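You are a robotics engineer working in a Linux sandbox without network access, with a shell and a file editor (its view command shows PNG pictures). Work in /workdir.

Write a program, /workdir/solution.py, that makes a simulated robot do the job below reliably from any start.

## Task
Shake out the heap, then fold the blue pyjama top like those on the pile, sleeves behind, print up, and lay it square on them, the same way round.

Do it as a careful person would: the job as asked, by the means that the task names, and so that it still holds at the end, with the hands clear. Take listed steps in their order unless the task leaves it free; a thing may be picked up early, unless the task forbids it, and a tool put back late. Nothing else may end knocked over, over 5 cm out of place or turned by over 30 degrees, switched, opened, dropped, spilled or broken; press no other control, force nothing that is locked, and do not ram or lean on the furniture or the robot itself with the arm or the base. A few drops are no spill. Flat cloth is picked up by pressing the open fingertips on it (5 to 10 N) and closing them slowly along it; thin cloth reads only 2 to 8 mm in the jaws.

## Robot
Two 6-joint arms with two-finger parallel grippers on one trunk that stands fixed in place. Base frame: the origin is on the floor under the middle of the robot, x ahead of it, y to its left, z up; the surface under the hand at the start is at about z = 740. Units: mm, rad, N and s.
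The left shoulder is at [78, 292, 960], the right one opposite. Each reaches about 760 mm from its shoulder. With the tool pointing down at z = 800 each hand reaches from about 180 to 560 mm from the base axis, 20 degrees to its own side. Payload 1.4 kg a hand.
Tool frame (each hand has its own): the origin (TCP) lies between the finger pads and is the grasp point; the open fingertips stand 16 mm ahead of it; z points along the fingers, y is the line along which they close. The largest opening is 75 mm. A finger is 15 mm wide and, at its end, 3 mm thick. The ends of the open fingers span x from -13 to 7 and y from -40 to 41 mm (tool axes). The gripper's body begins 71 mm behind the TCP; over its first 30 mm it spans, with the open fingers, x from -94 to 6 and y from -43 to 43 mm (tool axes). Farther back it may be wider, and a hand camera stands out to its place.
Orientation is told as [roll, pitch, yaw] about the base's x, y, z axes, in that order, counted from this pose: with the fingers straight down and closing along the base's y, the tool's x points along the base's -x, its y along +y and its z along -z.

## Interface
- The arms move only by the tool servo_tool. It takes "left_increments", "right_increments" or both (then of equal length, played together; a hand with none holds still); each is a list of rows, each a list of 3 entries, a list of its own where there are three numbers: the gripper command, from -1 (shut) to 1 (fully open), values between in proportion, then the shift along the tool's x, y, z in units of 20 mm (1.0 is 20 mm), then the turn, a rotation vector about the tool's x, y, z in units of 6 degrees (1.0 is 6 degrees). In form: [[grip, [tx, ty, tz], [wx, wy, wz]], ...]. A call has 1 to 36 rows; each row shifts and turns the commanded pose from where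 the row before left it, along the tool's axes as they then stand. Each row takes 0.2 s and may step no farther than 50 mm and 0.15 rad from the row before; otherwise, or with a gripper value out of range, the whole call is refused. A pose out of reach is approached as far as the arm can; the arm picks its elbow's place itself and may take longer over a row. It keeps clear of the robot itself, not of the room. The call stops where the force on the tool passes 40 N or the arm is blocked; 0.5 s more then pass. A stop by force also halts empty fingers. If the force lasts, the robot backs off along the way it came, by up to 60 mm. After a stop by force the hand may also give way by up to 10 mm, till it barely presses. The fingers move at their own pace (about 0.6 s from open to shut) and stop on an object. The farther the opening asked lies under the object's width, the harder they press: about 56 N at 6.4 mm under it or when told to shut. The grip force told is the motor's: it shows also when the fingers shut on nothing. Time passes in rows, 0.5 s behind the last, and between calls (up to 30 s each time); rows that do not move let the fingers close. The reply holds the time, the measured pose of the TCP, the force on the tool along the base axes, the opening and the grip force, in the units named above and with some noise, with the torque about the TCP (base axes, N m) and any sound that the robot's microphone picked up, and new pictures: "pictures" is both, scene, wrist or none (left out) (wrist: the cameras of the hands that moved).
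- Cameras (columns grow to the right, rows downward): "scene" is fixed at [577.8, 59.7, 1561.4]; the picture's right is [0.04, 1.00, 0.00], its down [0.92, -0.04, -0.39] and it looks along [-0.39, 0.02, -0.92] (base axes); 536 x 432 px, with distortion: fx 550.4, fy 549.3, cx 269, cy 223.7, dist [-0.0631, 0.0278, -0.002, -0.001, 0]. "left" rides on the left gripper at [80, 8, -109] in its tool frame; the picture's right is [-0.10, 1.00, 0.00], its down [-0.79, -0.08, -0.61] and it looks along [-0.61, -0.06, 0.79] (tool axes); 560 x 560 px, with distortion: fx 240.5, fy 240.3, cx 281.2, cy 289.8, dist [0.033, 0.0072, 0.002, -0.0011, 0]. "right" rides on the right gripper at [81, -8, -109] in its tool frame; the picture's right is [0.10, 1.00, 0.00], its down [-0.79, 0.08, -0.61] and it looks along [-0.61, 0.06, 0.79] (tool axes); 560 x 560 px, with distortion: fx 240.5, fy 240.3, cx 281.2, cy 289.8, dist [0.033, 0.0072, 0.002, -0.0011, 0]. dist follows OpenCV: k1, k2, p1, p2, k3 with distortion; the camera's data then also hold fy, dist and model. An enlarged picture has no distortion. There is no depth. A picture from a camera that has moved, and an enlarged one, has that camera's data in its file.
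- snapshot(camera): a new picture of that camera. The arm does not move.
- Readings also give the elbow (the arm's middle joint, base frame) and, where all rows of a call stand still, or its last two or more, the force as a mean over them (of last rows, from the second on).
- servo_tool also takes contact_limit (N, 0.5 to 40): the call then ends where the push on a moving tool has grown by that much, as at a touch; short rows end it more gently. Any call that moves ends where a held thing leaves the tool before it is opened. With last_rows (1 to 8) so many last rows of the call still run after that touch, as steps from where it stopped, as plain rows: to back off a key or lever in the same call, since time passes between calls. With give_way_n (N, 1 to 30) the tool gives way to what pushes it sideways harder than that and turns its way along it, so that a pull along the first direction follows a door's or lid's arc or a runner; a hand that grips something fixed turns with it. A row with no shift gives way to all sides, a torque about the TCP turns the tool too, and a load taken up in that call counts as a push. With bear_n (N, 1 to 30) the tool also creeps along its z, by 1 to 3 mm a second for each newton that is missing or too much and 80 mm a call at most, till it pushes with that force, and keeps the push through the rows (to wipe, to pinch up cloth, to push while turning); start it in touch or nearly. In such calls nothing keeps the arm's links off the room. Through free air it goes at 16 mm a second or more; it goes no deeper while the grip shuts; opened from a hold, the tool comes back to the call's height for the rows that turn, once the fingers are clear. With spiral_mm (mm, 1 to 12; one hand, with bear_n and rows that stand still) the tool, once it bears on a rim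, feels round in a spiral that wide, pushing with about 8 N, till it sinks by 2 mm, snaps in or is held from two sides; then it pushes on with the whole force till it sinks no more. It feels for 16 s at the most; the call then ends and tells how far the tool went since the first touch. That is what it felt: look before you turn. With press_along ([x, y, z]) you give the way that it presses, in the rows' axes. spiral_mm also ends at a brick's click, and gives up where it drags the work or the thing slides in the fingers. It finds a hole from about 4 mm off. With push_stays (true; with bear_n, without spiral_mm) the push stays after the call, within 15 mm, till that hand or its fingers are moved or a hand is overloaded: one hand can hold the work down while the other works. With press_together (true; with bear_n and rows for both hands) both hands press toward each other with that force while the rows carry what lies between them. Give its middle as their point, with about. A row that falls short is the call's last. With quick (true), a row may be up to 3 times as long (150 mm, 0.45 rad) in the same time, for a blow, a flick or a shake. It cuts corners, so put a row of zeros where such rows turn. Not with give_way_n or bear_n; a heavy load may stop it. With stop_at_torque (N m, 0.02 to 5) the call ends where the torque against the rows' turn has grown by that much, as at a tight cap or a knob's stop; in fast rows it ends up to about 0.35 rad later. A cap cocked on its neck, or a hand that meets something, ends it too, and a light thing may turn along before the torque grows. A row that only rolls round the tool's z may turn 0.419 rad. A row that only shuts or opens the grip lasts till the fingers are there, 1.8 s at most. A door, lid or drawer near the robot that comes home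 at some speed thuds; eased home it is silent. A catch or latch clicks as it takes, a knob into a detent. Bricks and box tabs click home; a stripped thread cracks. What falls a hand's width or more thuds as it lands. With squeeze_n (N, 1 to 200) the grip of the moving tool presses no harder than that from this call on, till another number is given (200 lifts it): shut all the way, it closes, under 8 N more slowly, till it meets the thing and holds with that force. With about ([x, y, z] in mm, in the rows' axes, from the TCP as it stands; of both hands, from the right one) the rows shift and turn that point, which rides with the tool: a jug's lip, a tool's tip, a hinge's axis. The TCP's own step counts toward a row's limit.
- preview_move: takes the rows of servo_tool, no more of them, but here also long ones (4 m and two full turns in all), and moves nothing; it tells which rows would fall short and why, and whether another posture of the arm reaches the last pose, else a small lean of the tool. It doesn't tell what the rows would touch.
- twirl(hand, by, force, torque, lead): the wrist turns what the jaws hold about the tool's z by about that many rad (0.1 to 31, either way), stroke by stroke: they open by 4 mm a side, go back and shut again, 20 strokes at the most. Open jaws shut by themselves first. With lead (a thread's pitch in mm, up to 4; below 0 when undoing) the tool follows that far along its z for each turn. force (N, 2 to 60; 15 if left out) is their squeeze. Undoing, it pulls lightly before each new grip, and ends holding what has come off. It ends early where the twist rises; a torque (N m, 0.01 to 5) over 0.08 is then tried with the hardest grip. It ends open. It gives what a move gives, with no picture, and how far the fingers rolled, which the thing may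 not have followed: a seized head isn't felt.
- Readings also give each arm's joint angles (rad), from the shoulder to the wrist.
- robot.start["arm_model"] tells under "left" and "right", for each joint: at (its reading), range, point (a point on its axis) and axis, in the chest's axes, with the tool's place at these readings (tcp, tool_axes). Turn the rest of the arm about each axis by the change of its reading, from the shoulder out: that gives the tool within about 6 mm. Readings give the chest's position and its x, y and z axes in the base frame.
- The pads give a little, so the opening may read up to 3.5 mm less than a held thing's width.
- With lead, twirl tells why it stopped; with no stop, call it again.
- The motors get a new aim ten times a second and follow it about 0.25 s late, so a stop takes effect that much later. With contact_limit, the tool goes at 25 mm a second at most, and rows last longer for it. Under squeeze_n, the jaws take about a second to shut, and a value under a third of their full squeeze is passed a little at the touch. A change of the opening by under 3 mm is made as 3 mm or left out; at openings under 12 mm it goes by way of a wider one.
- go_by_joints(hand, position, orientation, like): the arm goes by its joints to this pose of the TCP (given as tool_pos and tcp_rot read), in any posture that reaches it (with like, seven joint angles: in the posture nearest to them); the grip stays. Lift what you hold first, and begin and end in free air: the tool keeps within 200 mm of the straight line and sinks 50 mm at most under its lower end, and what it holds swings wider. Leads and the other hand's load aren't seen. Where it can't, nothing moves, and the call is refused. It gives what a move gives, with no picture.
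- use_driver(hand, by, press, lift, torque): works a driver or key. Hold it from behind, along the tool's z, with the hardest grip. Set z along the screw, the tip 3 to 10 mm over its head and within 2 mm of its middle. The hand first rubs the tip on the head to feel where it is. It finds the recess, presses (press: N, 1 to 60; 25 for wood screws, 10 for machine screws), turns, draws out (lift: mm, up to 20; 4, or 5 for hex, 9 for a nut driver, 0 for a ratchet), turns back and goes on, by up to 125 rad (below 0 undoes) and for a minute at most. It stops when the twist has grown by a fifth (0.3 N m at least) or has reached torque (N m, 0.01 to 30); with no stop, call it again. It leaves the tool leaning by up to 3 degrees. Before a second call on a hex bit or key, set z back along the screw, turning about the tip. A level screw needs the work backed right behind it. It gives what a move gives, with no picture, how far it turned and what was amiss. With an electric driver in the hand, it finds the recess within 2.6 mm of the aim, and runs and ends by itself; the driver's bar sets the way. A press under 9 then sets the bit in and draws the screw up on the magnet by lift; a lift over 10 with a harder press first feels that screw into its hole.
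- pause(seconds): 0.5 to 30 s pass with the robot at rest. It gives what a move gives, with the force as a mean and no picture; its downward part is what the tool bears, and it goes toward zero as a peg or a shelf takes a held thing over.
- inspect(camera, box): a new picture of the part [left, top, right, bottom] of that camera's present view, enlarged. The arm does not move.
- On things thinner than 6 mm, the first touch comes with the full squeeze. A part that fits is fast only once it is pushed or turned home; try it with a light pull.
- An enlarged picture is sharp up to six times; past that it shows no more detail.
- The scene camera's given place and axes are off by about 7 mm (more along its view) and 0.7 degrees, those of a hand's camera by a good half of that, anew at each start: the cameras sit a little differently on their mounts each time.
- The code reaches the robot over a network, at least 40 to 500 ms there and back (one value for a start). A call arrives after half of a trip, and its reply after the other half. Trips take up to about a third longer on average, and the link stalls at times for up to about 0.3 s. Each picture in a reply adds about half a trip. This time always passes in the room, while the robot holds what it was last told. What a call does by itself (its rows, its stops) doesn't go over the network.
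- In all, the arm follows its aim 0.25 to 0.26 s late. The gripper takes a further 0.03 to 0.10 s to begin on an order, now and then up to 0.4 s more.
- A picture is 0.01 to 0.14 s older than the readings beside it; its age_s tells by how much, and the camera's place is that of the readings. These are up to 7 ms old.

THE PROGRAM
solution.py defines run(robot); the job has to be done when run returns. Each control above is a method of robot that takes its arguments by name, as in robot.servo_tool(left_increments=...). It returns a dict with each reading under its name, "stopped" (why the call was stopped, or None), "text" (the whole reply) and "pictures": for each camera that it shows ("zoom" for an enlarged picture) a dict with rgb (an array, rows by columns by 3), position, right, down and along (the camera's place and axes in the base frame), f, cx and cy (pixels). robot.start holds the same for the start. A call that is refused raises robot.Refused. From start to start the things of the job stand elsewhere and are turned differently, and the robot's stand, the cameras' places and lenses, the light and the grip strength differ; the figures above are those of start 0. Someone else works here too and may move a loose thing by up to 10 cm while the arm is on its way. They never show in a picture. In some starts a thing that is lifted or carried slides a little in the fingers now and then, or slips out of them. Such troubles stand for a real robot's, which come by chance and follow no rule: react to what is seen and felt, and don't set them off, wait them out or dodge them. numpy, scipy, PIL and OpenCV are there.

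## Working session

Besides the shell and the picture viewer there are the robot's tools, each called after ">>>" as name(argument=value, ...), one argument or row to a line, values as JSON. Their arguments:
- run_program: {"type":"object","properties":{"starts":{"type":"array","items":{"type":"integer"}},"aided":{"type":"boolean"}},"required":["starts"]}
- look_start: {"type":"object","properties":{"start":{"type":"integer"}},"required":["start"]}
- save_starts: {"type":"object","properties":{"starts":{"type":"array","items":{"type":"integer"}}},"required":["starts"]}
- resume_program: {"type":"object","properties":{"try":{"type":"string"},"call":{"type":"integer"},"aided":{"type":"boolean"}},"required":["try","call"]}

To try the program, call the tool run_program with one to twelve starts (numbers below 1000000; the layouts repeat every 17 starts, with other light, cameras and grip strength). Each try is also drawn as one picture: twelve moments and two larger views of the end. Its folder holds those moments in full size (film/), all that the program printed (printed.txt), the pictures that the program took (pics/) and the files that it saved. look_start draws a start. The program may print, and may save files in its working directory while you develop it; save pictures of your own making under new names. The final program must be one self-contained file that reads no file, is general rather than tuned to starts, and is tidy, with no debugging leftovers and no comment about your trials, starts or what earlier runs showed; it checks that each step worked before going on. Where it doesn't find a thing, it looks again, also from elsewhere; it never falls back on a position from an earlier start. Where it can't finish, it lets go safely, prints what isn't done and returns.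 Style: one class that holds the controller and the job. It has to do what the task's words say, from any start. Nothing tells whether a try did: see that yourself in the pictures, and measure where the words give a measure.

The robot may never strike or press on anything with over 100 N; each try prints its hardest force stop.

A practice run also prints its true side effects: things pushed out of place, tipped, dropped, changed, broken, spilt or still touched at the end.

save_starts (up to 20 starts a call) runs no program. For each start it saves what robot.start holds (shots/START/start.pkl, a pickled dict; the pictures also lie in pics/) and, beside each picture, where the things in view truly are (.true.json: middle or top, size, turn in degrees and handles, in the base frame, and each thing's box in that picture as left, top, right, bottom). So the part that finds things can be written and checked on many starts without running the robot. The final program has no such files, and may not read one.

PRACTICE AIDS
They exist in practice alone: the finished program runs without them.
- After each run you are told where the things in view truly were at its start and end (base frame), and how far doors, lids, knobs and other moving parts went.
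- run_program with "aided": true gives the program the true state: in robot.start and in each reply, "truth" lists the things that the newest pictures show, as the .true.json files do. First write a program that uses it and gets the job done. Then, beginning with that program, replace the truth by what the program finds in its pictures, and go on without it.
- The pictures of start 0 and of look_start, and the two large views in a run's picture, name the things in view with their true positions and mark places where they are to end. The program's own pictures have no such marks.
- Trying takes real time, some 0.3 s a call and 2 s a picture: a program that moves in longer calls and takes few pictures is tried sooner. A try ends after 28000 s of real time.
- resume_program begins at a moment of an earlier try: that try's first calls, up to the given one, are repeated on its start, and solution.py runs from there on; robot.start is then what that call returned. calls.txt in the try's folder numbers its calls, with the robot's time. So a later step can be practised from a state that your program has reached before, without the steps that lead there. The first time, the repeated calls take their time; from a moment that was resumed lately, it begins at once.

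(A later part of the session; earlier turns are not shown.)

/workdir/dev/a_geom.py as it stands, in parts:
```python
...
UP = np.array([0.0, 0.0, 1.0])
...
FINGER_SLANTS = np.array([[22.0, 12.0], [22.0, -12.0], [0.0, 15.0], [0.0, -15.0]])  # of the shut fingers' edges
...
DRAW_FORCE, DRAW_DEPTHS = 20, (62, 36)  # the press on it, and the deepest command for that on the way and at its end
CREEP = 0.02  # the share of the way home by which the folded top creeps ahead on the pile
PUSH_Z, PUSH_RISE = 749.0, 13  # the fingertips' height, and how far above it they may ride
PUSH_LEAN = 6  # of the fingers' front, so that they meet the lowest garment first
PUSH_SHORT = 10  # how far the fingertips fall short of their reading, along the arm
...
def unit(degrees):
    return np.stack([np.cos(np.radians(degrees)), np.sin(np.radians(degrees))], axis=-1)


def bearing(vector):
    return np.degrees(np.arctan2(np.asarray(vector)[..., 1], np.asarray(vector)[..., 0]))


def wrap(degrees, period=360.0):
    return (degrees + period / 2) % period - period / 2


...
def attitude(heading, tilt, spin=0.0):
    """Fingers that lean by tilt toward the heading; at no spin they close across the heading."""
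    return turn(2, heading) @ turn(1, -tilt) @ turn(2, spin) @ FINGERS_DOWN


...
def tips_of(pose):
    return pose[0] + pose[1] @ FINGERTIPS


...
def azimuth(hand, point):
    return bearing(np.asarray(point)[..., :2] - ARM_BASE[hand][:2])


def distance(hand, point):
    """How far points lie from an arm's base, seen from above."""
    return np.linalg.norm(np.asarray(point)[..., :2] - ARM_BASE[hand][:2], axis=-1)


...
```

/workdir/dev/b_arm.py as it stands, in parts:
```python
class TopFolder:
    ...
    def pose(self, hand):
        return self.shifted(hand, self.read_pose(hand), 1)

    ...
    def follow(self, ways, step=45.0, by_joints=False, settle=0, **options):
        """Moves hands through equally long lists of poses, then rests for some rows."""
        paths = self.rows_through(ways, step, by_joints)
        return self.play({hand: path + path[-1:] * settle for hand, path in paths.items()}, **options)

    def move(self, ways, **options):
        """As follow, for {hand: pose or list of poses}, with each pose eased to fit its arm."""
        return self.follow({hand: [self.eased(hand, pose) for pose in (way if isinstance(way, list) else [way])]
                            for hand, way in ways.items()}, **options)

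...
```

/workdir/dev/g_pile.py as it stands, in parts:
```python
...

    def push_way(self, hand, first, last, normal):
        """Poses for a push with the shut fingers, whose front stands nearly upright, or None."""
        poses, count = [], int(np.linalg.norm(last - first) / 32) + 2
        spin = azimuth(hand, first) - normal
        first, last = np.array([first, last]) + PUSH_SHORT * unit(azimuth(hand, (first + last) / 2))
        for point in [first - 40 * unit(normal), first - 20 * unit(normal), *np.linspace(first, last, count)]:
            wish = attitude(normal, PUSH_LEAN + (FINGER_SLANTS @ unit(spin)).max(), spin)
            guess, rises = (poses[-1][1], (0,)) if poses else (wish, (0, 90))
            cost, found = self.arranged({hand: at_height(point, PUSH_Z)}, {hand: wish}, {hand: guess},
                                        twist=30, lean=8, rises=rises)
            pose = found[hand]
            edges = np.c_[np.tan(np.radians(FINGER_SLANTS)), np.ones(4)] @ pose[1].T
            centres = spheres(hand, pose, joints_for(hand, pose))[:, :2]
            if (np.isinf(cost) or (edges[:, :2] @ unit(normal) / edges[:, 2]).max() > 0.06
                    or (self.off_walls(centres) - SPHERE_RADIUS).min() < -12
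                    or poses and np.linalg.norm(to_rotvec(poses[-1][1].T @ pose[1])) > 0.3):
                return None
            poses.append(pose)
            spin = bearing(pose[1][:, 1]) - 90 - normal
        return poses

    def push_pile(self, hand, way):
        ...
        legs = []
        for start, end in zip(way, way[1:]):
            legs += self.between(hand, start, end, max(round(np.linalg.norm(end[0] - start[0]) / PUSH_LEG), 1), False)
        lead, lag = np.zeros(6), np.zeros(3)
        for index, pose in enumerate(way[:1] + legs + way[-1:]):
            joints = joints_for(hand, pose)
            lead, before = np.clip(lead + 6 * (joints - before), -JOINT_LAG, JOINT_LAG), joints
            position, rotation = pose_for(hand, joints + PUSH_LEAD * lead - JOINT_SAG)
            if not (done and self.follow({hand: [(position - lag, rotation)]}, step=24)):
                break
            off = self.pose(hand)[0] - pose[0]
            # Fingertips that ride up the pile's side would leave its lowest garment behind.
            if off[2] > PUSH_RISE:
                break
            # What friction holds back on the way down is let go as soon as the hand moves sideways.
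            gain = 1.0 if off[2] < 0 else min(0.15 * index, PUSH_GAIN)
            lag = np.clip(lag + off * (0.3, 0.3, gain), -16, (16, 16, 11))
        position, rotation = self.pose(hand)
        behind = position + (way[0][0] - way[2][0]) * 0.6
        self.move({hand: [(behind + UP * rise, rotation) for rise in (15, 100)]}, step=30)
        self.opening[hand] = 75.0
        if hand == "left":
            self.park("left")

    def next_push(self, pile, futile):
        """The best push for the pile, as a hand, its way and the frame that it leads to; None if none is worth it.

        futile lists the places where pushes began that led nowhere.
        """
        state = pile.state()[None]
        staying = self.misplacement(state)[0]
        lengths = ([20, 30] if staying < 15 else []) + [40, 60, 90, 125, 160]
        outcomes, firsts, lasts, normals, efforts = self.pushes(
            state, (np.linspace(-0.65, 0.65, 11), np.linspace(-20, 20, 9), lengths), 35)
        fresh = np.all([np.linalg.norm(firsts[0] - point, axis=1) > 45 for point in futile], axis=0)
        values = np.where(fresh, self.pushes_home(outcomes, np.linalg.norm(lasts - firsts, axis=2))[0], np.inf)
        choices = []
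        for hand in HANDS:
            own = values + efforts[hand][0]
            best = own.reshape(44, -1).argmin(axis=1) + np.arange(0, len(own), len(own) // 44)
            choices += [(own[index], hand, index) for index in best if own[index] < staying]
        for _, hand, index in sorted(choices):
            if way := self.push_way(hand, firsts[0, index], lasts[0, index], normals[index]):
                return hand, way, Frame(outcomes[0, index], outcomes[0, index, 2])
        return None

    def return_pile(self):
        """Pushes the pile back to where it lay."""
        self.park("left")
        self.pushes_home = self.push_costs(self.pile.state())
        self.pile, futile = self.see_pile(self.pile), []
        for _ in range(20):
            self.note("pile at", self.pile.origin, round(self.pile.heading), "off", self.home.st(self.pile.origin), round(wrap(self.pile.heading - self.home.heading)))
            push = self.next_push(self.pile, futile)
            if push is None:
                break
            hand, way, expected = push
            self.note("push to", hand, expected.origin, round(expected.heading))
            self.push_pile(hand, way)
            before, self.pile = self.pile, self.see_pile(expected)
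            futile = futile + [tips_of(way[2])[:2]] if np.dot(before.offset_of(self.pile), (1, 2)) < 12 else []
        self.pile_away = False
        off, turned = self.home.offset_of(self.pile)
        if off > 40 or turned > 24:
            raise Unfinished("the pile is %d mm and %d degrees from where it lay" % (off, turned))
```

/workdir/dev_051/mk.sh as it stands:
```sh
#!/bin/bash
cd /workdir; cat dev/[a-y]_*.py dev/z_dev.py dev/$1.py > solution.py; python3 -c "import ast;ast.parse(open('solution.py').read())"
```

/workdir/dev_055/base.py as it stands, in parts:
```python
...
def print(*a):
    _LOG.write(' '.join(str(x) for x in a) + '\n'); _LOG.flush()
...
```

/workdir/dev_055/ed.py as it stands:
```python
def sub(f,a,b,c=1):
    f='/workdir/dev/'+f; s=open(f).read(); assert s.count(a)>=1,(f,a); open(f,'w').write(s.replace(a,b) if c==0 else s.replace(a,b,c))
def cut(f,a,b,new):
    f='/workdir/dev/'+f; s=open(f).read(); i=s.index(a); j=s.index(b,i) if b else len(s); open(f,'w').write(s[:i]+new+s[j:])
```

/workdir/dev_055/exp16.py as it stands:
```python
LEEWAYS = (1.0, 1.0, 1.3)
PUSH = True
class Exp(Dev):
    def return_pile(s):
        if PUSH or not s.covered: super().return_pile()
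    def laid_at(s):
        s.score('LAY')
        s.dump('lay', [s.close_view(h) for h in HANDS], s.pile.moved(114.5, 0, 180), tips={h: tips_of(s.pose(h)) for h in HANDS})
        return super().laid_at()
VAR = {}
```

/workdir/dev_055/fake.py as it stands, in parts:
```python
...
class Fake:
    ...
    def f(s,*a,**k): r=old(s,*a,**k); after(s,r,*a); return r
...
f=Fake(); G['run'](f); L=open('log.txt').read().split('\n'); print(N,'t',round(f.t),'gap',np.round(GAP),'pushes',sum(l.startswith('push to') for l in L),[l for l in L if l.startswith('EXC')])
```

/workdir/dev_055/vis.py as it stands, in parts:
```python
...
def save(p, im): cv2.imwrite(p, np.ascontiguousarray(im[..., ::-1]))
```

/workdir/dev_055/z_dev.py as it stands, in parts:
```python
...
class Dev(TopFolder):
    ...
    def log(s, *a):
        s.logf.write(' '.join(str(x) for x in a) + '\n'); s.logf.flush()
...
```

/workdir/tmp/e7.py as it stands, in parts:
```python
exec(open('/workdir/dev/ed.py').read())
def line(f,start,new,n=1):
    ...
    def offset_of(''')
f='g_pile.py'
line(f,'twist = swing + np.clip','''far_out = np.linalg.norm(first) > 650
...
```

```bash
cd /workdir && tail -c 1400 dev/exp17.py; echo; grep -l "('A', 6)" runs/*/solution.py | head -3; R=$(grep -l "('A', 6)" runs/*/solution.py | head -1 | cut -d/ -f2 | cut -d_ -f1); grep -h -v "^t \|^PILE\|^skip" runs/${R}_*/log.txt | sort | cut -c1-170 | grep -E " [ABC] " | head -90
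```

```text
n)] + [first + d * unit(n + slant) for d in np.linspace(0, 140, 6)]
            W = [on_tips(at_height(p, 749), R) for p in P]
            if max(s.strains({'right': w})[0].max() for w in W) > 7: s.log('skip', kind, lean); continue
            s.travel({'right': raised(W[0], 90)}); s.move({'right': raised(W[0], 6)}, step=25, settle=1); lag = -6.0
            for _ in range(3):
                lag += 0.8 * (s.pose('right')[0][2] - W[0][0][2]); s.move({'right': raised(W[0], -lag)}, settle=1)
            h = [s.pose('right')[0][2] - W[0][0][2]]
            for part in ([W[1:]] if legs == 1 else [[w] for w in W[1:]]):
                s.play(s.rows_through({'right': [raised(w, -lag) for w in part]}, step)); h.append(s.pose('right')[0][2] - part[-1][0][2])
            p, r = s.pose('right'); s.move({'right': [(p - at_height(25 * unit(n), -z), r) for z in (10, 100)]}, step=30)
            s.opening['right'] = 75.0; s.look_down(G.origin + 140 * unit(n)); T2, G2 = s.true(), s.true('green')
            a, b = Frame(G.origin, n).st(T.origin), Frame(G2.origin, n + G2.heading - G.heading).st(T2.origin)
            s.log('EXP', kind, lean, 'step', step, 'legs', legs, 'h', np.round(h).astype(int), 'moved', Frame(G.origin, n).st(G2.origin).round(), G2.heading - G.heading,
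                  'orange before', a.round(), T.heading - G.heading, 'after', b.round(), T2.heading - G2.heading)
VAR = {}

runs/033_start0/solution.py
runs/033_start12/solution.py
runs/033_start15/solution.py
EXP A 6 step 4 legs 1 h [ 1 -8] moved [126.  -5.] 0.0 orange before [-4.  1.] 3.0 after [-6.  2.] 3.0
EXP A 6 step 4 legs 1 h [-1 -6] moved [127. -18.] -4.0 orange before [-7.  1.] 2.0 after [-8.  1.] 3.0
EXP B 2 step 16 legs 5 h [  0  -8  -8  -9  -9 -10 -10] moved [127. -10.] 2.0 orange before [ 1. -2.] 3.0 after [ 6. -3.] 2.0
EXP B 2 step 16 legs 5 h [ 0 -6 -6 -6 -6 -6 -6] moved [107. -16.] -19.0 orange before [4. 4.] 2.0 after [2. 7.] 4.0
EXP B 2 step 16 legs 5 h [ 0 -7 -8 -8 -9 -9 -9] moved [133.  -9.] 8.0 orange before [ 2. -1.] 3.0 after [ 6. -2.] 3.0
EXP B 2 step 25 legs 1 h [ 0 -9] moved [132.  -1.] 11.0 orange before [ 6. -2.] 3.0 after [ 3. -2.] 3.0
EXP B 2 step 25 legs 1 h [ 1 -7] moved [129.  20.] 24.0 orange before [ 8. -1.] 3.0 after [-2.  0.] 3.0
EXP B 20 step 10 legs 1 h [  0 -11] moved [132.  10.] -1.0 orange before [-0.  2.] 3.0 after [-2.  1.] 3.0
EXP B 20 step 10 legs 1 h [-2 -7] moved [115. -21.] -11.0 orange before [-2.  2.] 2.0 after [1. 5.] 3.0
EXP B 20 step 4 legs 1 h [  1 -11] moved [136.   6.] 9.0 orange before [-4.  2.] 2.0 after [1. 1.] 2.0
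EXP C 2 step 10 legs 1 h [  0 -10] moved [131.  -9.] -1.0 orange before [-6.  2.] 3.0 after [-6.  1.] 1.0
EXP C 2 step 10 legs 1 h [  0 -11] moved [128.   9.] 2.0 orange before [ 6. -3.] 2.0 after [ 7. -3.] 0.0
EXP C 2 step 10 legs 1 h [ 1 -7] moved [151.  27.] 2.0 orange before [-2. -7.] 4.0 after [ 1. -8.] 1.0
EXP C 2 step 16 legs 5 h [  1  -8  -9 -10 -10 -10  -9] moved [132. -17.] -2.0 orange before [-3.  2.] 3.0 after [-3.  1.] 2.0
EXP C 2 step 16 legs 5 h [ 0 -1 -6 -8 -7 -8 -7] moved [128. -27.] -4.0 orange before [ 2. -0.] 3.0 after [ 5. -4.] 2.0
EXP C 2 step 4 legs 1 h [  0 -10] moved [138.   2.] -2.0 orange before [-1.  2.] 3.0 after [-1.  2.] 3.0
EXP C 20 step 4 legs 1 h [-1 -7] moved [148.   1.] 2.0 orange before [-1. -5.] 3.0 after [-4. -4.] 2.0
```

```bash
cd /workdir && python3 tmp/shear.py | cut -c1-200 | tail -70
```

```text
050_start81 13 right r 290 345 z [763, 763, 764, 766, 767, 768, 768, 769, 769] shear [-4.4  2.6] [-10.3   5.5] STOP
050_start84 16 left r 581 593 z [769, 768, 766, 765, 763, 764, 766, 765] shear [ 4.3 -4.3] [-0.3 -3.1] 
050_start84 16 right r 435 404 z [770, 769, 766] shear [2.1 8.3] [2.5 6.2] STOP
050_start90 5 left r 507 630 z [769, 768, 766, 765, 765, 762, 763, 766, 766, 768, 765, 764, 767, 768, 768, 767] shear [-6.3 -6.4] [-5.8 16. ] 
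050_start90 5 right r 401 442 z [765, 766, 766, 767, 766, 768, 767, 768, 769, 769] shear [-2.1  5. ] [-2.4 18.5] 
050_start92 7 left r 549 543 z [769, 770, 766, 760, 761, 761, 764, 776, 776, 776] shear [-16.9  -1.2] [-14.4   6.2] 
050_start93 8 left r 550 646 z [768, 765, 766, 763, 765, 765, 765, 764, 766, 766, 765, 766, 768, 766, 768, 766] shear [-0.8  1.8] [6.2 1.4] 
050_start94 9 left r 542 630 z [768, 765, 760, 761, 769, 773, 774, 774, 774, 774, 774, 774] shear [-3.8 -3.2] [-4.  11.3] 
051_start101 16 right r 426 395 z [771, 770, 765] shear [0.5 2.2] [0.5 2.2] STOP
051_start111 9 left r 461 572 z [768, 767, 767, 769, 769, 769, 768, 768, 768, 768, 768, 768, 768, 768, 768, 768] shear [-5.  -0.3] [ 0.5 -4.2] 
051_start81 13 left r 554 614 z [768, 767, 768, 768, 770, 771, 772, 771, 772, 774, 773, 774] shear [-2.9  2.1] [ 2.  -0.2] 
051_start87 2 right r 453 419 z [765, 768, 764] shear [-3.5 -2.4] [-3.5 -2.4] STOP
051_start93 8 left r 460 463 z [767, 765, 760] shear [0. 0.] [0.6 0.8] STOP
051_start93 8 left r 502 560 z [768, 764, 768, 762, 762, 763, 763, 768, 771, 766, 765, 763, 764, 765, 769, 766] shear [0.2 2.8] [0.1 5.8] 
051_start94 9 left r 484 569 z [771, 768, 770, 771, 773, 775, 775, 777, 778, 779, 779, 779] shear [-5.   0.3] [-4.1 10.7] 
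051_start96 11 left r 465 522 z [768, 765, 763, 764, 769, 765, 765, 763, 764, 762, 761, 763, 761, 762, 767, 767] shear [ 2.1 -0.7] [2.6 1.5] 
052_start108 6 left r 550 612 z [768, 767, 768, 767, 769, 768, 770, 771, 773, 774, 775, 775] shear [-3.7 -1.4] [ 2.2 -2.9] 
052_start113 11 left r 553 622 z [768, 769, 765, 762, 766, 766, 767, 766, 765, 765, 767, 767] shear [-6.4 -6.9] [-3.2 16. ] 
052_start117 15 left r 550 591 z [767, 768, 773, 770, 770, 770, 772, 771] shear [-11.9 -22.5] [-17.8 -13.9] 
052_start117 15 right r 528 516 z [771, 773, 761] shear [-17.8  -4.9] [-17.   -1.2] STOP
052_start117 15 right r 485 467 z [784, 782, 780, 779, 779, 779, 780, 779, 779, 779] shear [10.5  2.6] [63.1 -5. ] 
052_start117 15 left r 489 507 z [770, 769, 768, 767, 767, 765, 765, 764, 765, 764, 765, 764, 765, 764, 766, 766] shear [63.1 -5. ] [48.9 10.8] 
052_start128 9 left r 468 569 z [768, 768, 770, 770, 770, 769, 769, 768, 768, 768, 767, 767, 767, 767, 767, 767] shear [-2.8 -4.2] [0.  2.2] 
052_start145 9 left r 449 560 z [767, 765, 768, 768, 769, 769, 769, 769, 769, 768, 768, 768, 769, 768, 768, 768] shear [-2.9 -3.1] [ 2.1 -5.4] 
053_start126 7 left r 468 533 z [766, 764, 765, 767, 766, 767, 767, 764, 764, 765, 765, 765, 762, 764, 765, 765] shear [1.4 0. ] [2.5 8.9] 
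053_start130 11 left r 562 629 z [766, 767, 762, 764, 766, 769, 768, 768, 769, 769, 764, 767, 763, 765, 765] shear [-32.6 -21.2] [-15.3  14.9] 
053_start130 11 right r 265 351 z [768, 768, 769, 771, 772, 772, 772] shear [-7.8 13.6] [-7.3 16.2] STOP
053_start132 13 left r 525 601 z [768, 768, 766, 766, 768, 769, 771, 772, 772, 774, 775, 775] shear [-0.7 -1.2] [4.8 2.9] 
053_start162 9 left r 455 581 z [768, 767, 768, 769, 769, 769, 769, 768, 768, 767, 767, 767, 766, 760, 763, 763] shear [-3.1 -3.9] [ 0.4 -2.8] 
054_start230 9 left r 477 564 z [769, 767, 771, 771, 772, 771, 771, 771, 771, 772, 772, 772] shear [-1.3 -3.9] [1.5 2.6] 
054_start231 10 right r 542 496 z [770, 768, 765, 761, 764, 764, 765, 764, 764, 763, 768, 768, 767, 767] shear [0. 0.] [ 6.3 12.9] 
054_start236 15 left r 543 604 z [771, 769, 771, 770, 774, 773, 775, 776, 777, 779, 780, 780] shear [-7.1 -1.5] [-5.1 -1.6] 
054_start256 1 left r 540 639 z [768, 766, 768, 770, 772, 773, 775, 777, 777, 778, 778, 778] shear [-1.9  2.1] [-56.2  13. ] 
054_start256 1 right r 357 357 z [774] shear [-56.2  13. ] [-55.5  12.1] STOP
054_start256 1 right r 491 491 z [792] shear [-47.4  12.5] [-47.4  12.5] STOP
450
```

```bash
cd /workdir && for d in 050_start81 050_start84 051_start87 051_start93 053_start130; do echo "== $d"; grep -B5 -A1 -m1 "stopped" runs/$d/log.txt | cut -c1-250; done; echo; grep -A22 "push to left" runs/054_start236/log.txt | cut -c1-150 | head -24; grep -A22 "push to left" runs/054_start256/log.txt | cut -c1-150 | head -24
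```

```text
== 050_start81
t 237.5 real 963  | r [ 366 -210  770] e[-2  4 -4] F[ 2  3 -2] g0.0
t 238.4 real 972  | r [ 374 -224  769] e[-1  5 -2] F[3 5 1] g0.0
t 239.1 real 979  | r [ 382 -238  768] e[1 6 0] F[2 3 1] g0.0
t 239.9 real 985  | r [ 391 -251  765] e[1 6 3] F[-3  4  8] g0.0
t 240.9 real 993  | r [ 399 -265  761] e[ 3 10  8] F[-5  2  6] g0.0
t 241.9 real 1002 ['stopped in row 1 (right hand): the force on the tool passed its limit at 40 N (the readings are from after the stop); the commanded pose is now the measured one'] | r [ 405 -279  758] e[ 4 15 11] F[ 0  0 -2] g0.0
heights [-1, -2, -1, 1, 2, 3, 4, 4]
== 050_start84
pile at [  62.2 -631.4] -36 off [80.3 16.1] 1
push to right [ -16.2 -593.9] -39
t 349.0 real 1532  | r [ 203 -712  855] e[ 3 -1  6] F[-3  7 -2] g0.0
t 350.4 real 1533  | r [ 203 -711  760] e[ 3 -4 10] F[ 2 -7  0] g0.0
t 351.1 real 1534  | r [ 186 -700  765] e[ 4 -2  4] F[-3  9  0] g0.0
t 352.1 real 1538 ['stopped in row 1 (right hand): the force on the tool passed its limit at 40 N (the readings are from after the stop); the commanded pose is now the measured one'] | r [ 169 -690  767] e[ 15 -10  -1] F[-1  4  0] g0.0
heights [5, 3]
== 051_start87
pile at [  61.7 -598.6] -79 off [20.1 11.4] -7
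push to right [  51.7 -583.5] -77
t 337.9 real 1395  | r [ 153 -745  855] e[-2 -1  5] F[ 0 -3  1] g0.0
t 339.3 real 1396  | r [ 153 -744  760] e[-4  0  5] F[ 0 -3  1] g0.0
t 340.1 real 1397  | r [ 149 -723  762] e[-2 -5  6] F[-2  6  2] g0.0
t 341.0 real 1397 ['stopped in row 1 (right hand): the force on the tool passed its limit at 40 N (the readings are from after the stop); the commanded pose is now the measured one'] | r [ 147 -710  767] e[ -2 -15  -3] F[0 9 0] g0.0
heights [0, 2]
== 051_start93
push to left [ 372.4 -185.5] -14
t 313.8 real 1241  | r [ 290 -300 1090] e[1 1 0] F[2 1 3] g75.0
t 317.2 real 1244  | l [466  81 854] e[2 1 0] F[10 -4  1] g0.0
t 319.1 real 1245  | l [465  81 759] e[1 0 8] F[-6  2  2] g0.0
t 320.3 real 1246  | l [455  62 762] e[1 1 3] F[-14   5   2] g0.0
t 321.6 real 1249 ['stopped in row 1 (left hand): the force on the tool passed its limit at 40 N (the readings are from after the stop); the commanded pose is now the measured one'] | l [446  43 765] e[-1  3 -5] F[ 4 -2  0] g0.0
heights [3, 2]
== 053_start130
t 365.7 real 2336  | r [ 297 -461  765] e[-5  1  3] F[0 1 3] g0.0
t 366.6 real 2341  | r [ 303 -480  765] e[-5  3  4] F[-5  4  4] g0.0
t 367.4 real 2349  | r [ 306 -493  763] e[-1  3  8] F[-3  4  5] g0.0
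t 368.3 real 2357  | r [ 312 -507  761] e[ 1  2 11] F[-4  5  8] g0.0
t 369.1 real 2365  | r [ 317 -521  757] e[ 4  0 15] F[-4  5 11] g0.0
t 370.1 real 2372 ['stopped in row 1 (right hand): the force on the tool passed its limit at 40 N (the readings are from after the stop); the commanded pose is now the measured one'] | r [ 322 -534  753] e[ 2 10 19] F[0 0 1] g0.0
heights [2, 3, 4, 5, 6, 7]

push to left [ 500.9 -258.2] 3
t 222.4 real 1187  | r [ 290 -300 1090] e[0 3 1] F[3 1 3] g75.0
t 225.7 real 1191  | l [508 -10 855] e[-1  7  7] F[0 0 0] g0.0
t 227.1 real 1193  | l [507 -10 759] e[ 6  2 12] F[2 0 2] g0.0
t 228.0 real 1197  | l [502 -32 763] e[5 5 6] F[-10   6   2] g0.0
t 229.0 real 1210  | l [501 -54 768] e[ 5 11  3] F[ 6 -2 -1] g0.0
t 229.9 real 1220  | l [492 -69 766] e[10 12  4] F[-4  4  1] g0.0
t 230.8 real 1230  | l [486 -86 765] e[8 9 9] F[ 8 -4  2] g0.0
t 231.6 real 1240  | l [479 -98 759] e[14 10 14] F[4 0 3] g0.0
t 232.5 real 1250  | l [ 472 -114  757] e[17  9 18] F[ 8 -2  4] g0.0
t 233.4 real 1261  | l [ 462 -128  756] e[21  9 20] F[4 1 4] g0.0
t 234.4 real 1276  | l [ 454 -143  753] e[19  6 24] F[-2  6  6] g0.0
t 235.2 real 1287  | l [ 446 -155  751] e[21  4 28] F[2 1 4] g0.0
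t 236.1 real 1297  | l [ 442 -170  753] e[17  2 27] F[-4  5  4] g0.0
t 237.0 real 1306  | l [ 442 -169  753] e[17  0 27] F[1 1 5] g0.0
t 238.7 real 1317  | l [ 463 -146  880] e[ -2   3 -18] F[-6  5 -4] g0.0
t 242.9 real 1321  | l [ 290  300 1090] e[5 0 1] F[3 0 5] g74.5
t 244.8 real 1325  | r [ 441 -264 1029] e[3 1 3] F[-5  0 -4] g75.0
pile score 0.78 492
PILE right true [ 529. -262.] 4.0 seen [-34.2  -0.4] 7 green [-5.1 -1.6] -9.0
score corners [[-106, -93], [101, -76], [95, 94], [-129, 56]] neck [81. 31.] top 827.0 own [[83, 2], [96, -33], [14, 5], [-36, -32]]
pile at [ 494.9 -264.8] 11 off [ 25.  405.7] 23
push to right [ 451.3 -401.8] -13
push to left [ 375.2 -371.9] -88
t 299.1 real 1439  | r [ 290 -300 1090] e[-3  0  2] F[2 1 3] g75.1
t 302.7 real 1443  | l [430 -96 855] e[-1  5  2] F[-5  3  0] g0.0
t 304.2 real 1444  | l [429 -95 760] e[3 0 8] F[-2  2  3] g0.0
t 305.0 real 1449  | l [ 430 -116  763] e[0 0 3] F[-8  6  1] g0.0
t 305.9 real 1459  | l [ 431 -136  763] e[2 2 5] F[-10  10   2] g0.0
t 306.7 real 1468  | l [ 428 -152  763] e[4 4 7] F[-11  11   2] g0.0
t 307.6 real 1476  | l [ 421 -166  761] e[ 6  4 11] F[-6  8  2] g0.0
t 308.4 real 1484  | l [ 416 -182  754] e[11  3 19] F[-8 12  4] g0.0
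t 309.3 real 1493  | l [ 411 -199  754] e[14  4 21] F[-4  7  4] g0.0
t 310.2 real 1503  | l [ 402 -212  750] e[18 -1 27] F[ 6 -6  5] g0.0
t 311.1 real 1513  | l [ 396 -227  753] e[20  0 24] F[-5  9  5] g0.0
t 312.2 real 1523  | l [ 388 -239  750] e[ 11 -11  28] F[ 2 -2  4] g0.0
t 313.2 real 1533  | l [ 386 -252  753] e[ 9 -8 25] F[1 0 3] g0.0
t 314.1 real 1538  | l [ 387 -250  753] e[  9 -12  25] F[ 4 -4  3] g0.0
t 315.7 real 1546  | l [ 394 -238  877] e[ -3   3 -16] F[-3  4 -3] g0.0
t 320.2 real 1550  | l [ 290  300 1090] e[ 6 -2 -2] F[ 2 -1  2] g74.5
t 321.8 real 1553  | r [ 373 -371 1010] e[-1  1  0] F[-3  1 -2] g75.1
pile score 0.8 684
PILE right true [ 362. -390.] 269.0 seen [-13.    6.7] -4 green [-56.2  13. ] -2.0
score corners [[85, -80], [101, 95], [-103, 95], [-111, -63]] neck [95.  1.] top 825.0 own [[90, 29], [81, -11], [-8, 63], [15, -8]]
pile at [ 368.9 -377.1] -95 off [324.7 560.2] -79
push to right [ 333.2 -525.4] -86
```

```bash
cd /workdir && export OMP_NUM_THREADS=1 && python3 - <<'P'
exec(open('/workdir/dev/ed.py').read())
print([l for l in open('dev/g_pile.py').read().split('\n') if 'self.note' in l])
import glob
F=[f[4:] for f in glob.glob('dev/[a-y]_*.py') if 'PUSH_LEAN = 6' in open(f).read()][0]
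sub(F,"PUSH_LEAN = 6  # of the fingers' front, so that they meet the lowest garment first","PUSH_LEANS = (20, 6)  # of the fingers' front, at best and at need, so that they meet the lowest garment alone")
sub('g_pile.py','''    def push_way(self, hand, first, last, normal):
        """Poses for a push with the shut fingers, whose front stands nearly upright, or None."""''','''    def push_way(self, hand, first, last, normal, lean):
        """Poses for a push with the shut fingers, whose front leans back from the pile if it can, or None."""''')
sub('g_pile.py','attitude(normal, PUSH_LEAN + (','attitude(normal, lean + (')
sub('g_pile.py','''        for _, hand, index in sorted(choices):
            if way := self.push_way(hand, firsts[0, index], lasts[0, index], normals[index]):''','''        for (_, hand, index), lean in itertools.product(sorted(choices), PUSH_LEANS):
            if way := self.push_way(hand, firsts[0, index], lasts[0, index], normals[index], lean):''')
P
cat > dev/exp24.py <<'P'
exec(open('/workdir/dev/exp16.py').read())
P
cat dev/exp16.py > dev/exp24.py; cat >> dev/exp24.py <<'P'
def front_lean(pose, normal):
    edges = np.c_[np.tan(np.radians(FINGER_SLANTS)), np.ones(4)] @ pose[1].T
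    return -np.degrees(np.arctan((edges[:, :2] @ unit(normal) / edges[:, 2]).max()))
_Exp = Exp
class Exp(_Exp):
    def push_pile(s, hand, way):
        n = bearing(tips_of(way[2]) - tips_of(way[0])); s.normal = n; s.pushing = hand; s.trace = []
        super().push_pile(hand, way); s.pushing = None
        s.log('LEAN', hand, 'r', round(distance(hand, way[2][0])), 'ang', round(wrap(n - azimuth(hand, way[2][0]))), 'len', round(np.linalg.norm(way[-1][0] - way[2][0])), 'plan', [round(front_lean(w, n)) for w in (way[2], way[-1])], 'read', [t[0] for t in s.trace], 'tipz', [t[1] for t in s.trace])
    def play(s, paths, **kw):
        ok = super().play(paths, **kw); h = getattr(s, 'pushing', None)
        if h in paths and s.pose(h)[0][2] < 800: p = s.pose(h); s.trace.append((round(front_lean(p, s.normal)), round(tips_of(p)[2] - 9 * abs(p[1][2, 0]) - 740)))
        return ok
P
bash dev/mk.sh exp24; (for n in 0 2 15 12; do python3 dev/fake.py $n 2>&1 | tail -1; grep LEAN tmp/dry_start$n/log.txt | cut -d' ' -f2-11; done) > tmp/f1.txt & (for n in 1 9 16 14; do python3 dev/fake.py $n 2>&1 | tail -1; grep LEAN tmp/dry_start$n/log.txt| cut -d' ' -f2-11; done) > tmp/f2.txt; wait; paste tmp/f1.txt tmp/f2.txt | column -t -s$'\t'
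```

```text
['            self.note("pile at", self.pile.origin, round(self.pile.heading), "off", self.home.st(self.pile.origin), round(wrap(self.pile.heading - self.home.heading)))', '            self.note("push to", hand, expected.origin, round(expected.heading))']
bash: column: command not found
```

```bash
cd /workdir && paste tmp/f1.txt tmp/f2.txt | expand -t 64
```

```text
0 t 224 gap [ 44. 126.] pushes 6 []                             1 t 279 gap [42. 72.] pushes 8 []
right r 320 ang -77 len 88 plan [19, 20]                        right r 472 ang 131 len 58 plan [5, 12]
right r 453 ang 78 len 89 plan [19, 20]                         right r 417 ang -160 len 88 plan [13, 20]
right r 469 ang -115 len 89 plan [2, 6]                         right r 345 ang -132 len 162 plan [20, 20]
right r 491 ang -98 len 158 plan [16, 19]                       right r 370 ang -102 len 162 plan [20, 20]
right r 479 ang -84 len 39 plan [20, 19]                        right r 377 ang -93 len 161 plan [19, 20]
right r 369 ang 32 len 40 plan [20, 20]                         right r 281 ang -50 len 160 plan [20, 20]
2 t 271 gap [ 40. 106.] pushes 8 []                             right r 393 ang -18 len 40 plan [20, 20]
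right r 468 ang 117 len 122 plan [12, 20]                       right r 413 ang -1 len 40 plan [20, 20]
right r 442 ang -118 len 160 plan [14, 20]                      9 t 243 gap [ 39. 140.] pushes 6 []
right r 351 ang -103 len 162 plan [20, 20]                      right r 423 ang -71 len 88 plan [20, 20]
right r 321 ang -76 len 59 plan [19, 20]                        right r 557 ang 71 len 58 plan [7, 10]
right r 409 ang -144 len 160 plan [16, 20]                      left r 518 ang -43 len 160 plan [20, 20]
right r 368 ang -120 len 127 plan [20, 20]                      right r 503 ang -74 len 89 plan [20, 21]
right r 352 ang -107 len 61 plan [20, 20]                       right r 558 ang -62 len 40 plan [20, 22]
right r 424 ang -175 len 19 plan [12, 16]                       right r 571 ang -54 len 40 plan [20, 20]
15 t 225 gap [ 43. 128.] pushes 5 []                            16 t 275 gap [ 39. 130.] pushes 8 []
right r 488 ang 127 len 89 plan [4, 10]                         right r 455 ang 119 len 123 plan [13, 20]
right r 431 ang -151 len 158 plan [10, 20]                      right r 422 ang -118 len 161 plan [17, 20]
right r 316 ang -112 len 163 plan [20, 20]                      right r 307 ang -97 len 161 plan [19, 20]
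right r 343 ang -79 len 123 plan [19, 20]                       right r 390 ang -138 len 161 plan [17, 20]
right r 436 ang -70 len 39 plan [20, 20]                        right r 380 ang -104 len 162 plan [20, 20]
12 t 247 gap [ 44. 141.] pushes 6 []                            right r 428 ang -161 len 38 plan [11, 19]
right r 476 ang 120 len 86 plan [9, 20]                         right r 304 ang -70 len 39 plan [20, 20]
right r 421 ang -104 len 162 plan [20, 20]                      right r 410 ang -145 len 59 plan [17, 20]
right r 286 ang -67 len 124 plan [20, 20]                       14 t 233 gap [ 44. 129.] pushes 6 []
right r 440 ang -117 len 160 plan [15, 20]                      right r 359 ang -79 len 122 plan [19, 20]
right r 528 ang -86 len 40 plan [18, 19]                        right r 464 ang 82 len 89 plan [19, 20]
right r 366 ang 24 len 40 plan [20, 20]                         right r 498 ang -119 len 157 plan [6, 18]
                                                                right r 421 ang -101 len 162 plan [20, 20]
                                                                right r 500 ang -88 len 59 plan [19, 17]
                                                                right r 414 ang 21 len 40 plan [20, 20]
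```

```bash
cd /workdir && export OMP_NUM_THREADS=1 && ls runs/055_start303/pics | grep png | tr '\n' ' ' | cut -c200-; python3 - <<'P'
from PIL import Image
import glob,numpy as np
fs=sorted(glob.glob('/workdir/runs/055_start303/pics/*.png'))
fs=[f for f in fs if 56<=int(f.split('/')[-1][:3])<=112]
sel=[f for f in fs][-10:]
print([f.split('/')[-1] for f in sel])
ims=[np.array(Image.open(f).convert('RGB'))[:400,80:480] for f in sel]
Image.fromarray(np.vstack([np.hstack(ims[:5]),np.hstack(ims[5:])])).save('/workdir/tmp/a.png')
P
```

```text
png 027_right.png 042_left.png 042_right.png 043_left.png 043_right.png 057_left.png 057_right.png 059_right.png 069_right.png 072_left.png 073_left.png 073_right.png 074_left.png 074_right.png 082_left.png 082_right.png 086_left.png 086_right.png 092_right.png 095_right.png 111_right.png 132_right.png 150_right.png 163_right.png 182_right.png 194_right.png 203_right.png 
['073_right.png', '074_left.png', '074_right.png', '082_left.png', '082_right.png', '086_left.png', '086_right.png', '092_right.png', '095_right.png', '111_right.png']
```

View /workdir/tmp/a.png

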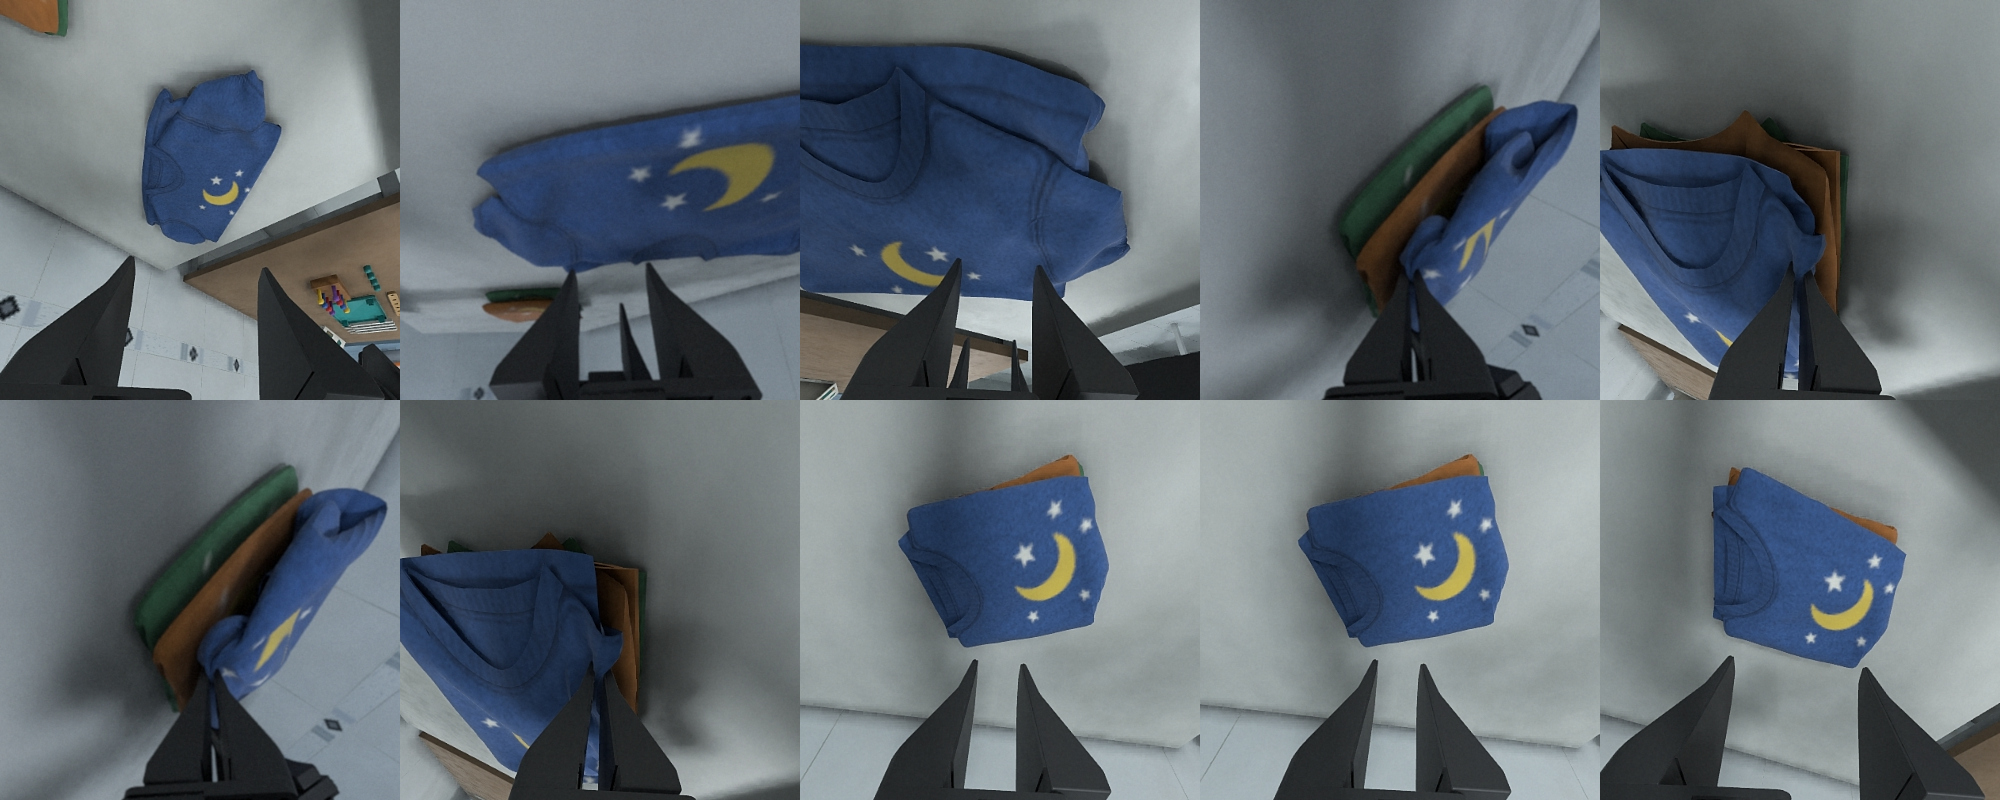

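```bash
cd /workdir && export OMP_NUM_THREADS=1 && python3 - <<'P'
exec(open('/workdir/dev/ed.py').read())
sub('g_pile.py','''self.follow({hand: [(position - lag, rotation)]}, step=24)):''','''self.follow({hand: [(position - lag, rotation)]}, step=12 if index > 1 else 24)):''')
sub('g_pile.py','''        behind = position + (way[0][0] - way[2][0]) * 0.6
        self.move({hand: [(behind + UP * rise, rotation) for rise in (15, 100)]}, step=30)''','''        behind = position + way[0][0] - way[2][0]
        self.move({hand: [(behind + UP * rise, rotation) for rise in (12, 20, 100)]}, step=30)''')
import glob
F=[f[4:] for f in glob.glob('dev/[a-y]_*.py') if 'CREEP = 0.02' in open(f).read()][0]
sub(F,'CREEP = 0.02','CREEP = 0.012')
P
bash dev/mk.sh exp24; python3 dev/fake.py 14 | tail -1
```

```text
14 t 245 gap [ 44. 129.] pushes 6 []
```

>>> run_program(
  starts=[301,302,303,304,305,236,230,130,256,90],
  aided=true,
)

```text
start 301: the program ran to its end; ended at 447 s after 191 calls; force stops 0; side effects: none; picture: runs/056_start301/film.png
truly, at the start (base frame, mm): blue pyjama top middle [547.0, 114.0, 771.0], its own corners (two of the hem, then the upper outer ends) [[469.0, 102.0, 741.0], [541.0, 116.0, 742.0], [603.0, 16.0, 741.0], [488.0, 186.0, 741.0]], the middle of its top edge [633.0, 95.0, 745.0], 20% lying open
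truly, at the end (base frame, mm): blue pyjama top middle [492.0, -558.0, 795.0], its own corners (two of the hem, then the upper outer ends) [[585.0, -553.0, 790.0], [581.0, -608.0, 783.0], [559.0, -547.0, 785.0], [505.0, -610.0, 783.0]], the middle of its top edge [599.0, -573.0, 787.0], 27% lying open
The top lies folded on the pile.

start 302: the program ran to its end; ended at 375 s after 151 calls; force stops 0; side effects: none; picture: runs/056_start302/film.png
truly, at the start (base frame, mm): blue pyjama top middle [455.0, 94.0, 771.0], its own corners (two of the hem, then the upper outer ends) [[377.0, 92.0, 741.0], [450.0, 97.0, 742.0], [499.0, -11.0, 741.0], [407.0, 173.0, 741.0]], the middle of its top edge [538.0, 64.0, 745.0], 21% lying open
truly, at the end (base frame, mm): blue pyjama top middle [497.0, -639.0, 794.0], its own corners (two of the hem, then the upper outer ends) [[577.0, -562.0, 783.0], [601.0, -621.0, 783.0], [518.0, -596.0, 795.0], [518.0, -656.0, 784.0]], the middle of its top edge [596.0, -599.0, 793.0], 28% lying open
The top lies folded on the pile.

start 303: the program ran to its end; ended at 391 s after 189 calls; force stops 0; side effects: none; picture: runs/056_start303/film.png
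truly, at the start (base frame, mm): blue pyjama top middle [373.0, 100.0, 771.0], its own corners (two of the hem, then the upper outer ends) [[295.0, 90.0, 741.0], [367.0, 102.0, 742.0], [428.0, 1.0, 741.0], [315.0, 173.0, 741.0]], the middle of its top edge [459.0, 79.0, 745.0], 20% lying open
truly, at the end (base frame, mm): blue pyjama top middle [481.0, -667.0, 794.0], its own corners (two of the hem, then the upper outer ends) [[548.0, -700.0, 790.0], [556.0, -733.0, 783.0], [550.0, -679.0, 789.0], [477.0, -719.0, 783.0]], the middle of its top edge [585.0, -720.0, 784.0], 29% lying open
The top lies folded on the pile.

start 304: the program ran to its end; ended at 459 s after 181 calls; force stops 1, the hardest at 40 N; side effects: none; picture: runs/056_start304/film.png
truly, at the start (base frame, mm): blue pyjama top middle [399.0, 142.0, 771.0], its own corners (two of the hem, then the upper outer ends) [[324.0, 163.0, 741.0], [395.0, 146.0, 742.0], [411.0, 29.0, 741.0], [375.0, 232.0, 741.0]], the middle of its top edge [470.0, 90.0, 745.0], 20% lying open
truly, at the end (base frame, mm): blue pyjama top middle [397.0, -667.0, 794.0], its own corners (two of the hem, then the upper outer ends) [[502.0, -642.0, 783.0], [498.0, -721.0, 784.0], [425.0, -651.0, 790.0], [408.0, -693.0, 782.0]], the middle of its top edge [497.0, -663.0, 792.0], 29% lying open
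The top lies folded on the pile.

start 305: the program ran to its end; ended at 401 s after 177 calls; force stops 1, the hardest at 40 N; side effects: none; picture: runs/056_start305/film.png
truly, at the start (base frame, mm): blue pyjama top middle [383.0, -106.0, 771.0], its own corners (two of the hem, then the upper outer ends) [[341.0, -41.0, 741.0], [383.0, -101.0, 742.0], [317.0, -198.0, 741.0], [425.0, -24.0, 741.0]], the middle of its top edge [401.0, -193.0, 745.0], 20% lying open
truly, at the end (base frame, mm): blue pyjama top middle [-14.0, -611.0, 794.0], its own corners (two of the hem, then the upper outer ends) [[80.0, -662.0, 783.0], [38.0, -688.0, 791.0], [14.0, -594.0, 796.0], [-6.0, -632.0, 782.0]], the middle of its top edge [68.0, -675.0, 790.0], 28% lying open
The top lies folded on the pile.

start 236: the program ran to its end; ended at 354 s after 162 calls; force stops 0; side effects: none; picture: runs/056_start236/film.png
truly, at the start (base frame, mm): blue pyjama top middle [399.0, 142.0, 771.0], its own corners (two of the hem, then the upper outer ends) [[324.0, 163.0, 741.0], [395.0, 146.0, 742.0], [411.0, 29.0, 741.0], [375.0, 232.0, 741.0]], the middle of its top edge [470.0, 90.0, 745.0], 20% lying open
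truly, at the end (base frame, mm): blue pyjama top middle [401.0, -654.0, 797.0], its own corners (two of the hem, then the upper outer ends) [[505.0, -679.0, 786.0], [480.0, -719.0, 783.0], [423.0, -667.0, 793.0], [378.0, -673.0, 782.0]], the middle of its top edge [506.0, -669.0, 792.0], 27% lying open
The top lies folded on the pile.

start 230: the program ran to its end; ended at 425 s after 165 calls; force stops 0; side effects: none; picture: runs/056_start230/film.png
truly, at the start (base frame, mm): blue pyjama top middle [443.0, 264.0, 771.0], its own corners (two of the hem, then the upper outer ends) [[382.0, 216.0, 741.0], [437.0, 263.0, 742.0], [541.0, 207.0, 741.0], [357.0, 298.0, 741.0]], the middle of its top edge [528.0, 290.0, 745.0], 20% lying open
truly, at the end (base frame, mm): blue pyjama top middle [783.0, -272.0, 793.0], its own corners (two of the hem, then the upper outer ends) [[810.0, -168.0, 783.0], [907.0, -220.0, 779.0], [790.0, -227.0, 786.0], [813.0, -276.0, 782.0]], the middle of its top edge [827.0, -182.0, 789.0], 30% lying open
The top lies folded on the pile.

start 130: the program ran to its end; ended at 368 s after 157 calls; force stops 0; side effects: none; picture: runs/056_start130/film.png
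truly, at the start (base frame, mm): blue pyjama top middle [452.0, 57.0, 771.0], its own corners (two of the hem, then the upper outer ends) [[374.0, 61.0, 741.0], [447.0, 61.0, 742.0], [489.0, -50.0, 741.0], [409.0, 140.0, 741.0]], the middle of its top edge [533.0, 22.0, 745.0], 21% lying open
truly, at the end (base frame, mm): blue pyjama top middle [458.0, -629.0, 794.0], its own corners (two of the hem, then the upper outer ends) [[531.0, -564.0, 783.0], [568.0, -609.0, 783.0], [488.0, -583.0, 790.0], [490.0, -660.0, 783.0]], the middle of its top edge [550.0, -577.0, 789.0], 28% lying open
The top lies folded on the pile.

start 256: the program ran to its end; ended at 319 s after 115 calls; force stops 0; side effects: none; picture: runs/056_start256/film.png
truly, at the start (base frame, mm): blue pyjama top middle [393.0, -330.0, 771.0], its own corners (two of the hem, then the upper outer ends) [[326.0, -289.0, 741.0], [390.0, -325.0, 742.0], [373.0, -442.0, 741.0], [395.0, -238.0, 741.0]], the middle of its top edge [446.0, -401.0, 745.0], 21% lying open
truly, at the end (base frame, mm): blue pyjama top middle [368.0, -211.0, 752.0], its own corners (two of the hem, then the upper outer ends) [[448.0, -77.0, 747.0], [448.0, -129.0, 742.0], [424.0, -345.0, 743.0], [423.0, -125.0, 758.0]], the middle of its top edge [331.0, -337.0, 758.0], 51% lying open
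Beginning again: the fold across the top is not straight.
Beginning again: the hem does not lie free.
Beginning again: the hem does not lie free.
Not done: the top is not folded on the pile: the top does not come to lie neatly.

start 90: the program ran to its end; ended at 351 s after 164 calls; force stops 0; side effects: none; picture: runs/056_start90/film.png
truly, at the start (base frame, mm): blue pyjama top middle [436.0, 78.0, 771.0], its own corners (two of the hem, then the upper outer ends) [[358.0, 70.0, 741.0], [431.0, 80.0, 742.0], [488.0, -23.0, 741.0], [381.0, 153.0, 741.0]], the middle of its top edge [521.0, 55.0, 745.0], 20% lying open
truly, at the end (base frame, mm): blue pyjama top middle [333.0, -685.0, 795.0], its own corners (two of the hem, then the upper outer ends) [[435.0, -687.0, 789.0], [418.0, -763.0, 783.0], [383.0, -668.0, 802.0], [343.0, -721.0, 782.0]], the middle of its top edge [432.0, -706.0, 792.0], 29% lying open
The top lies folded on the pile.
```

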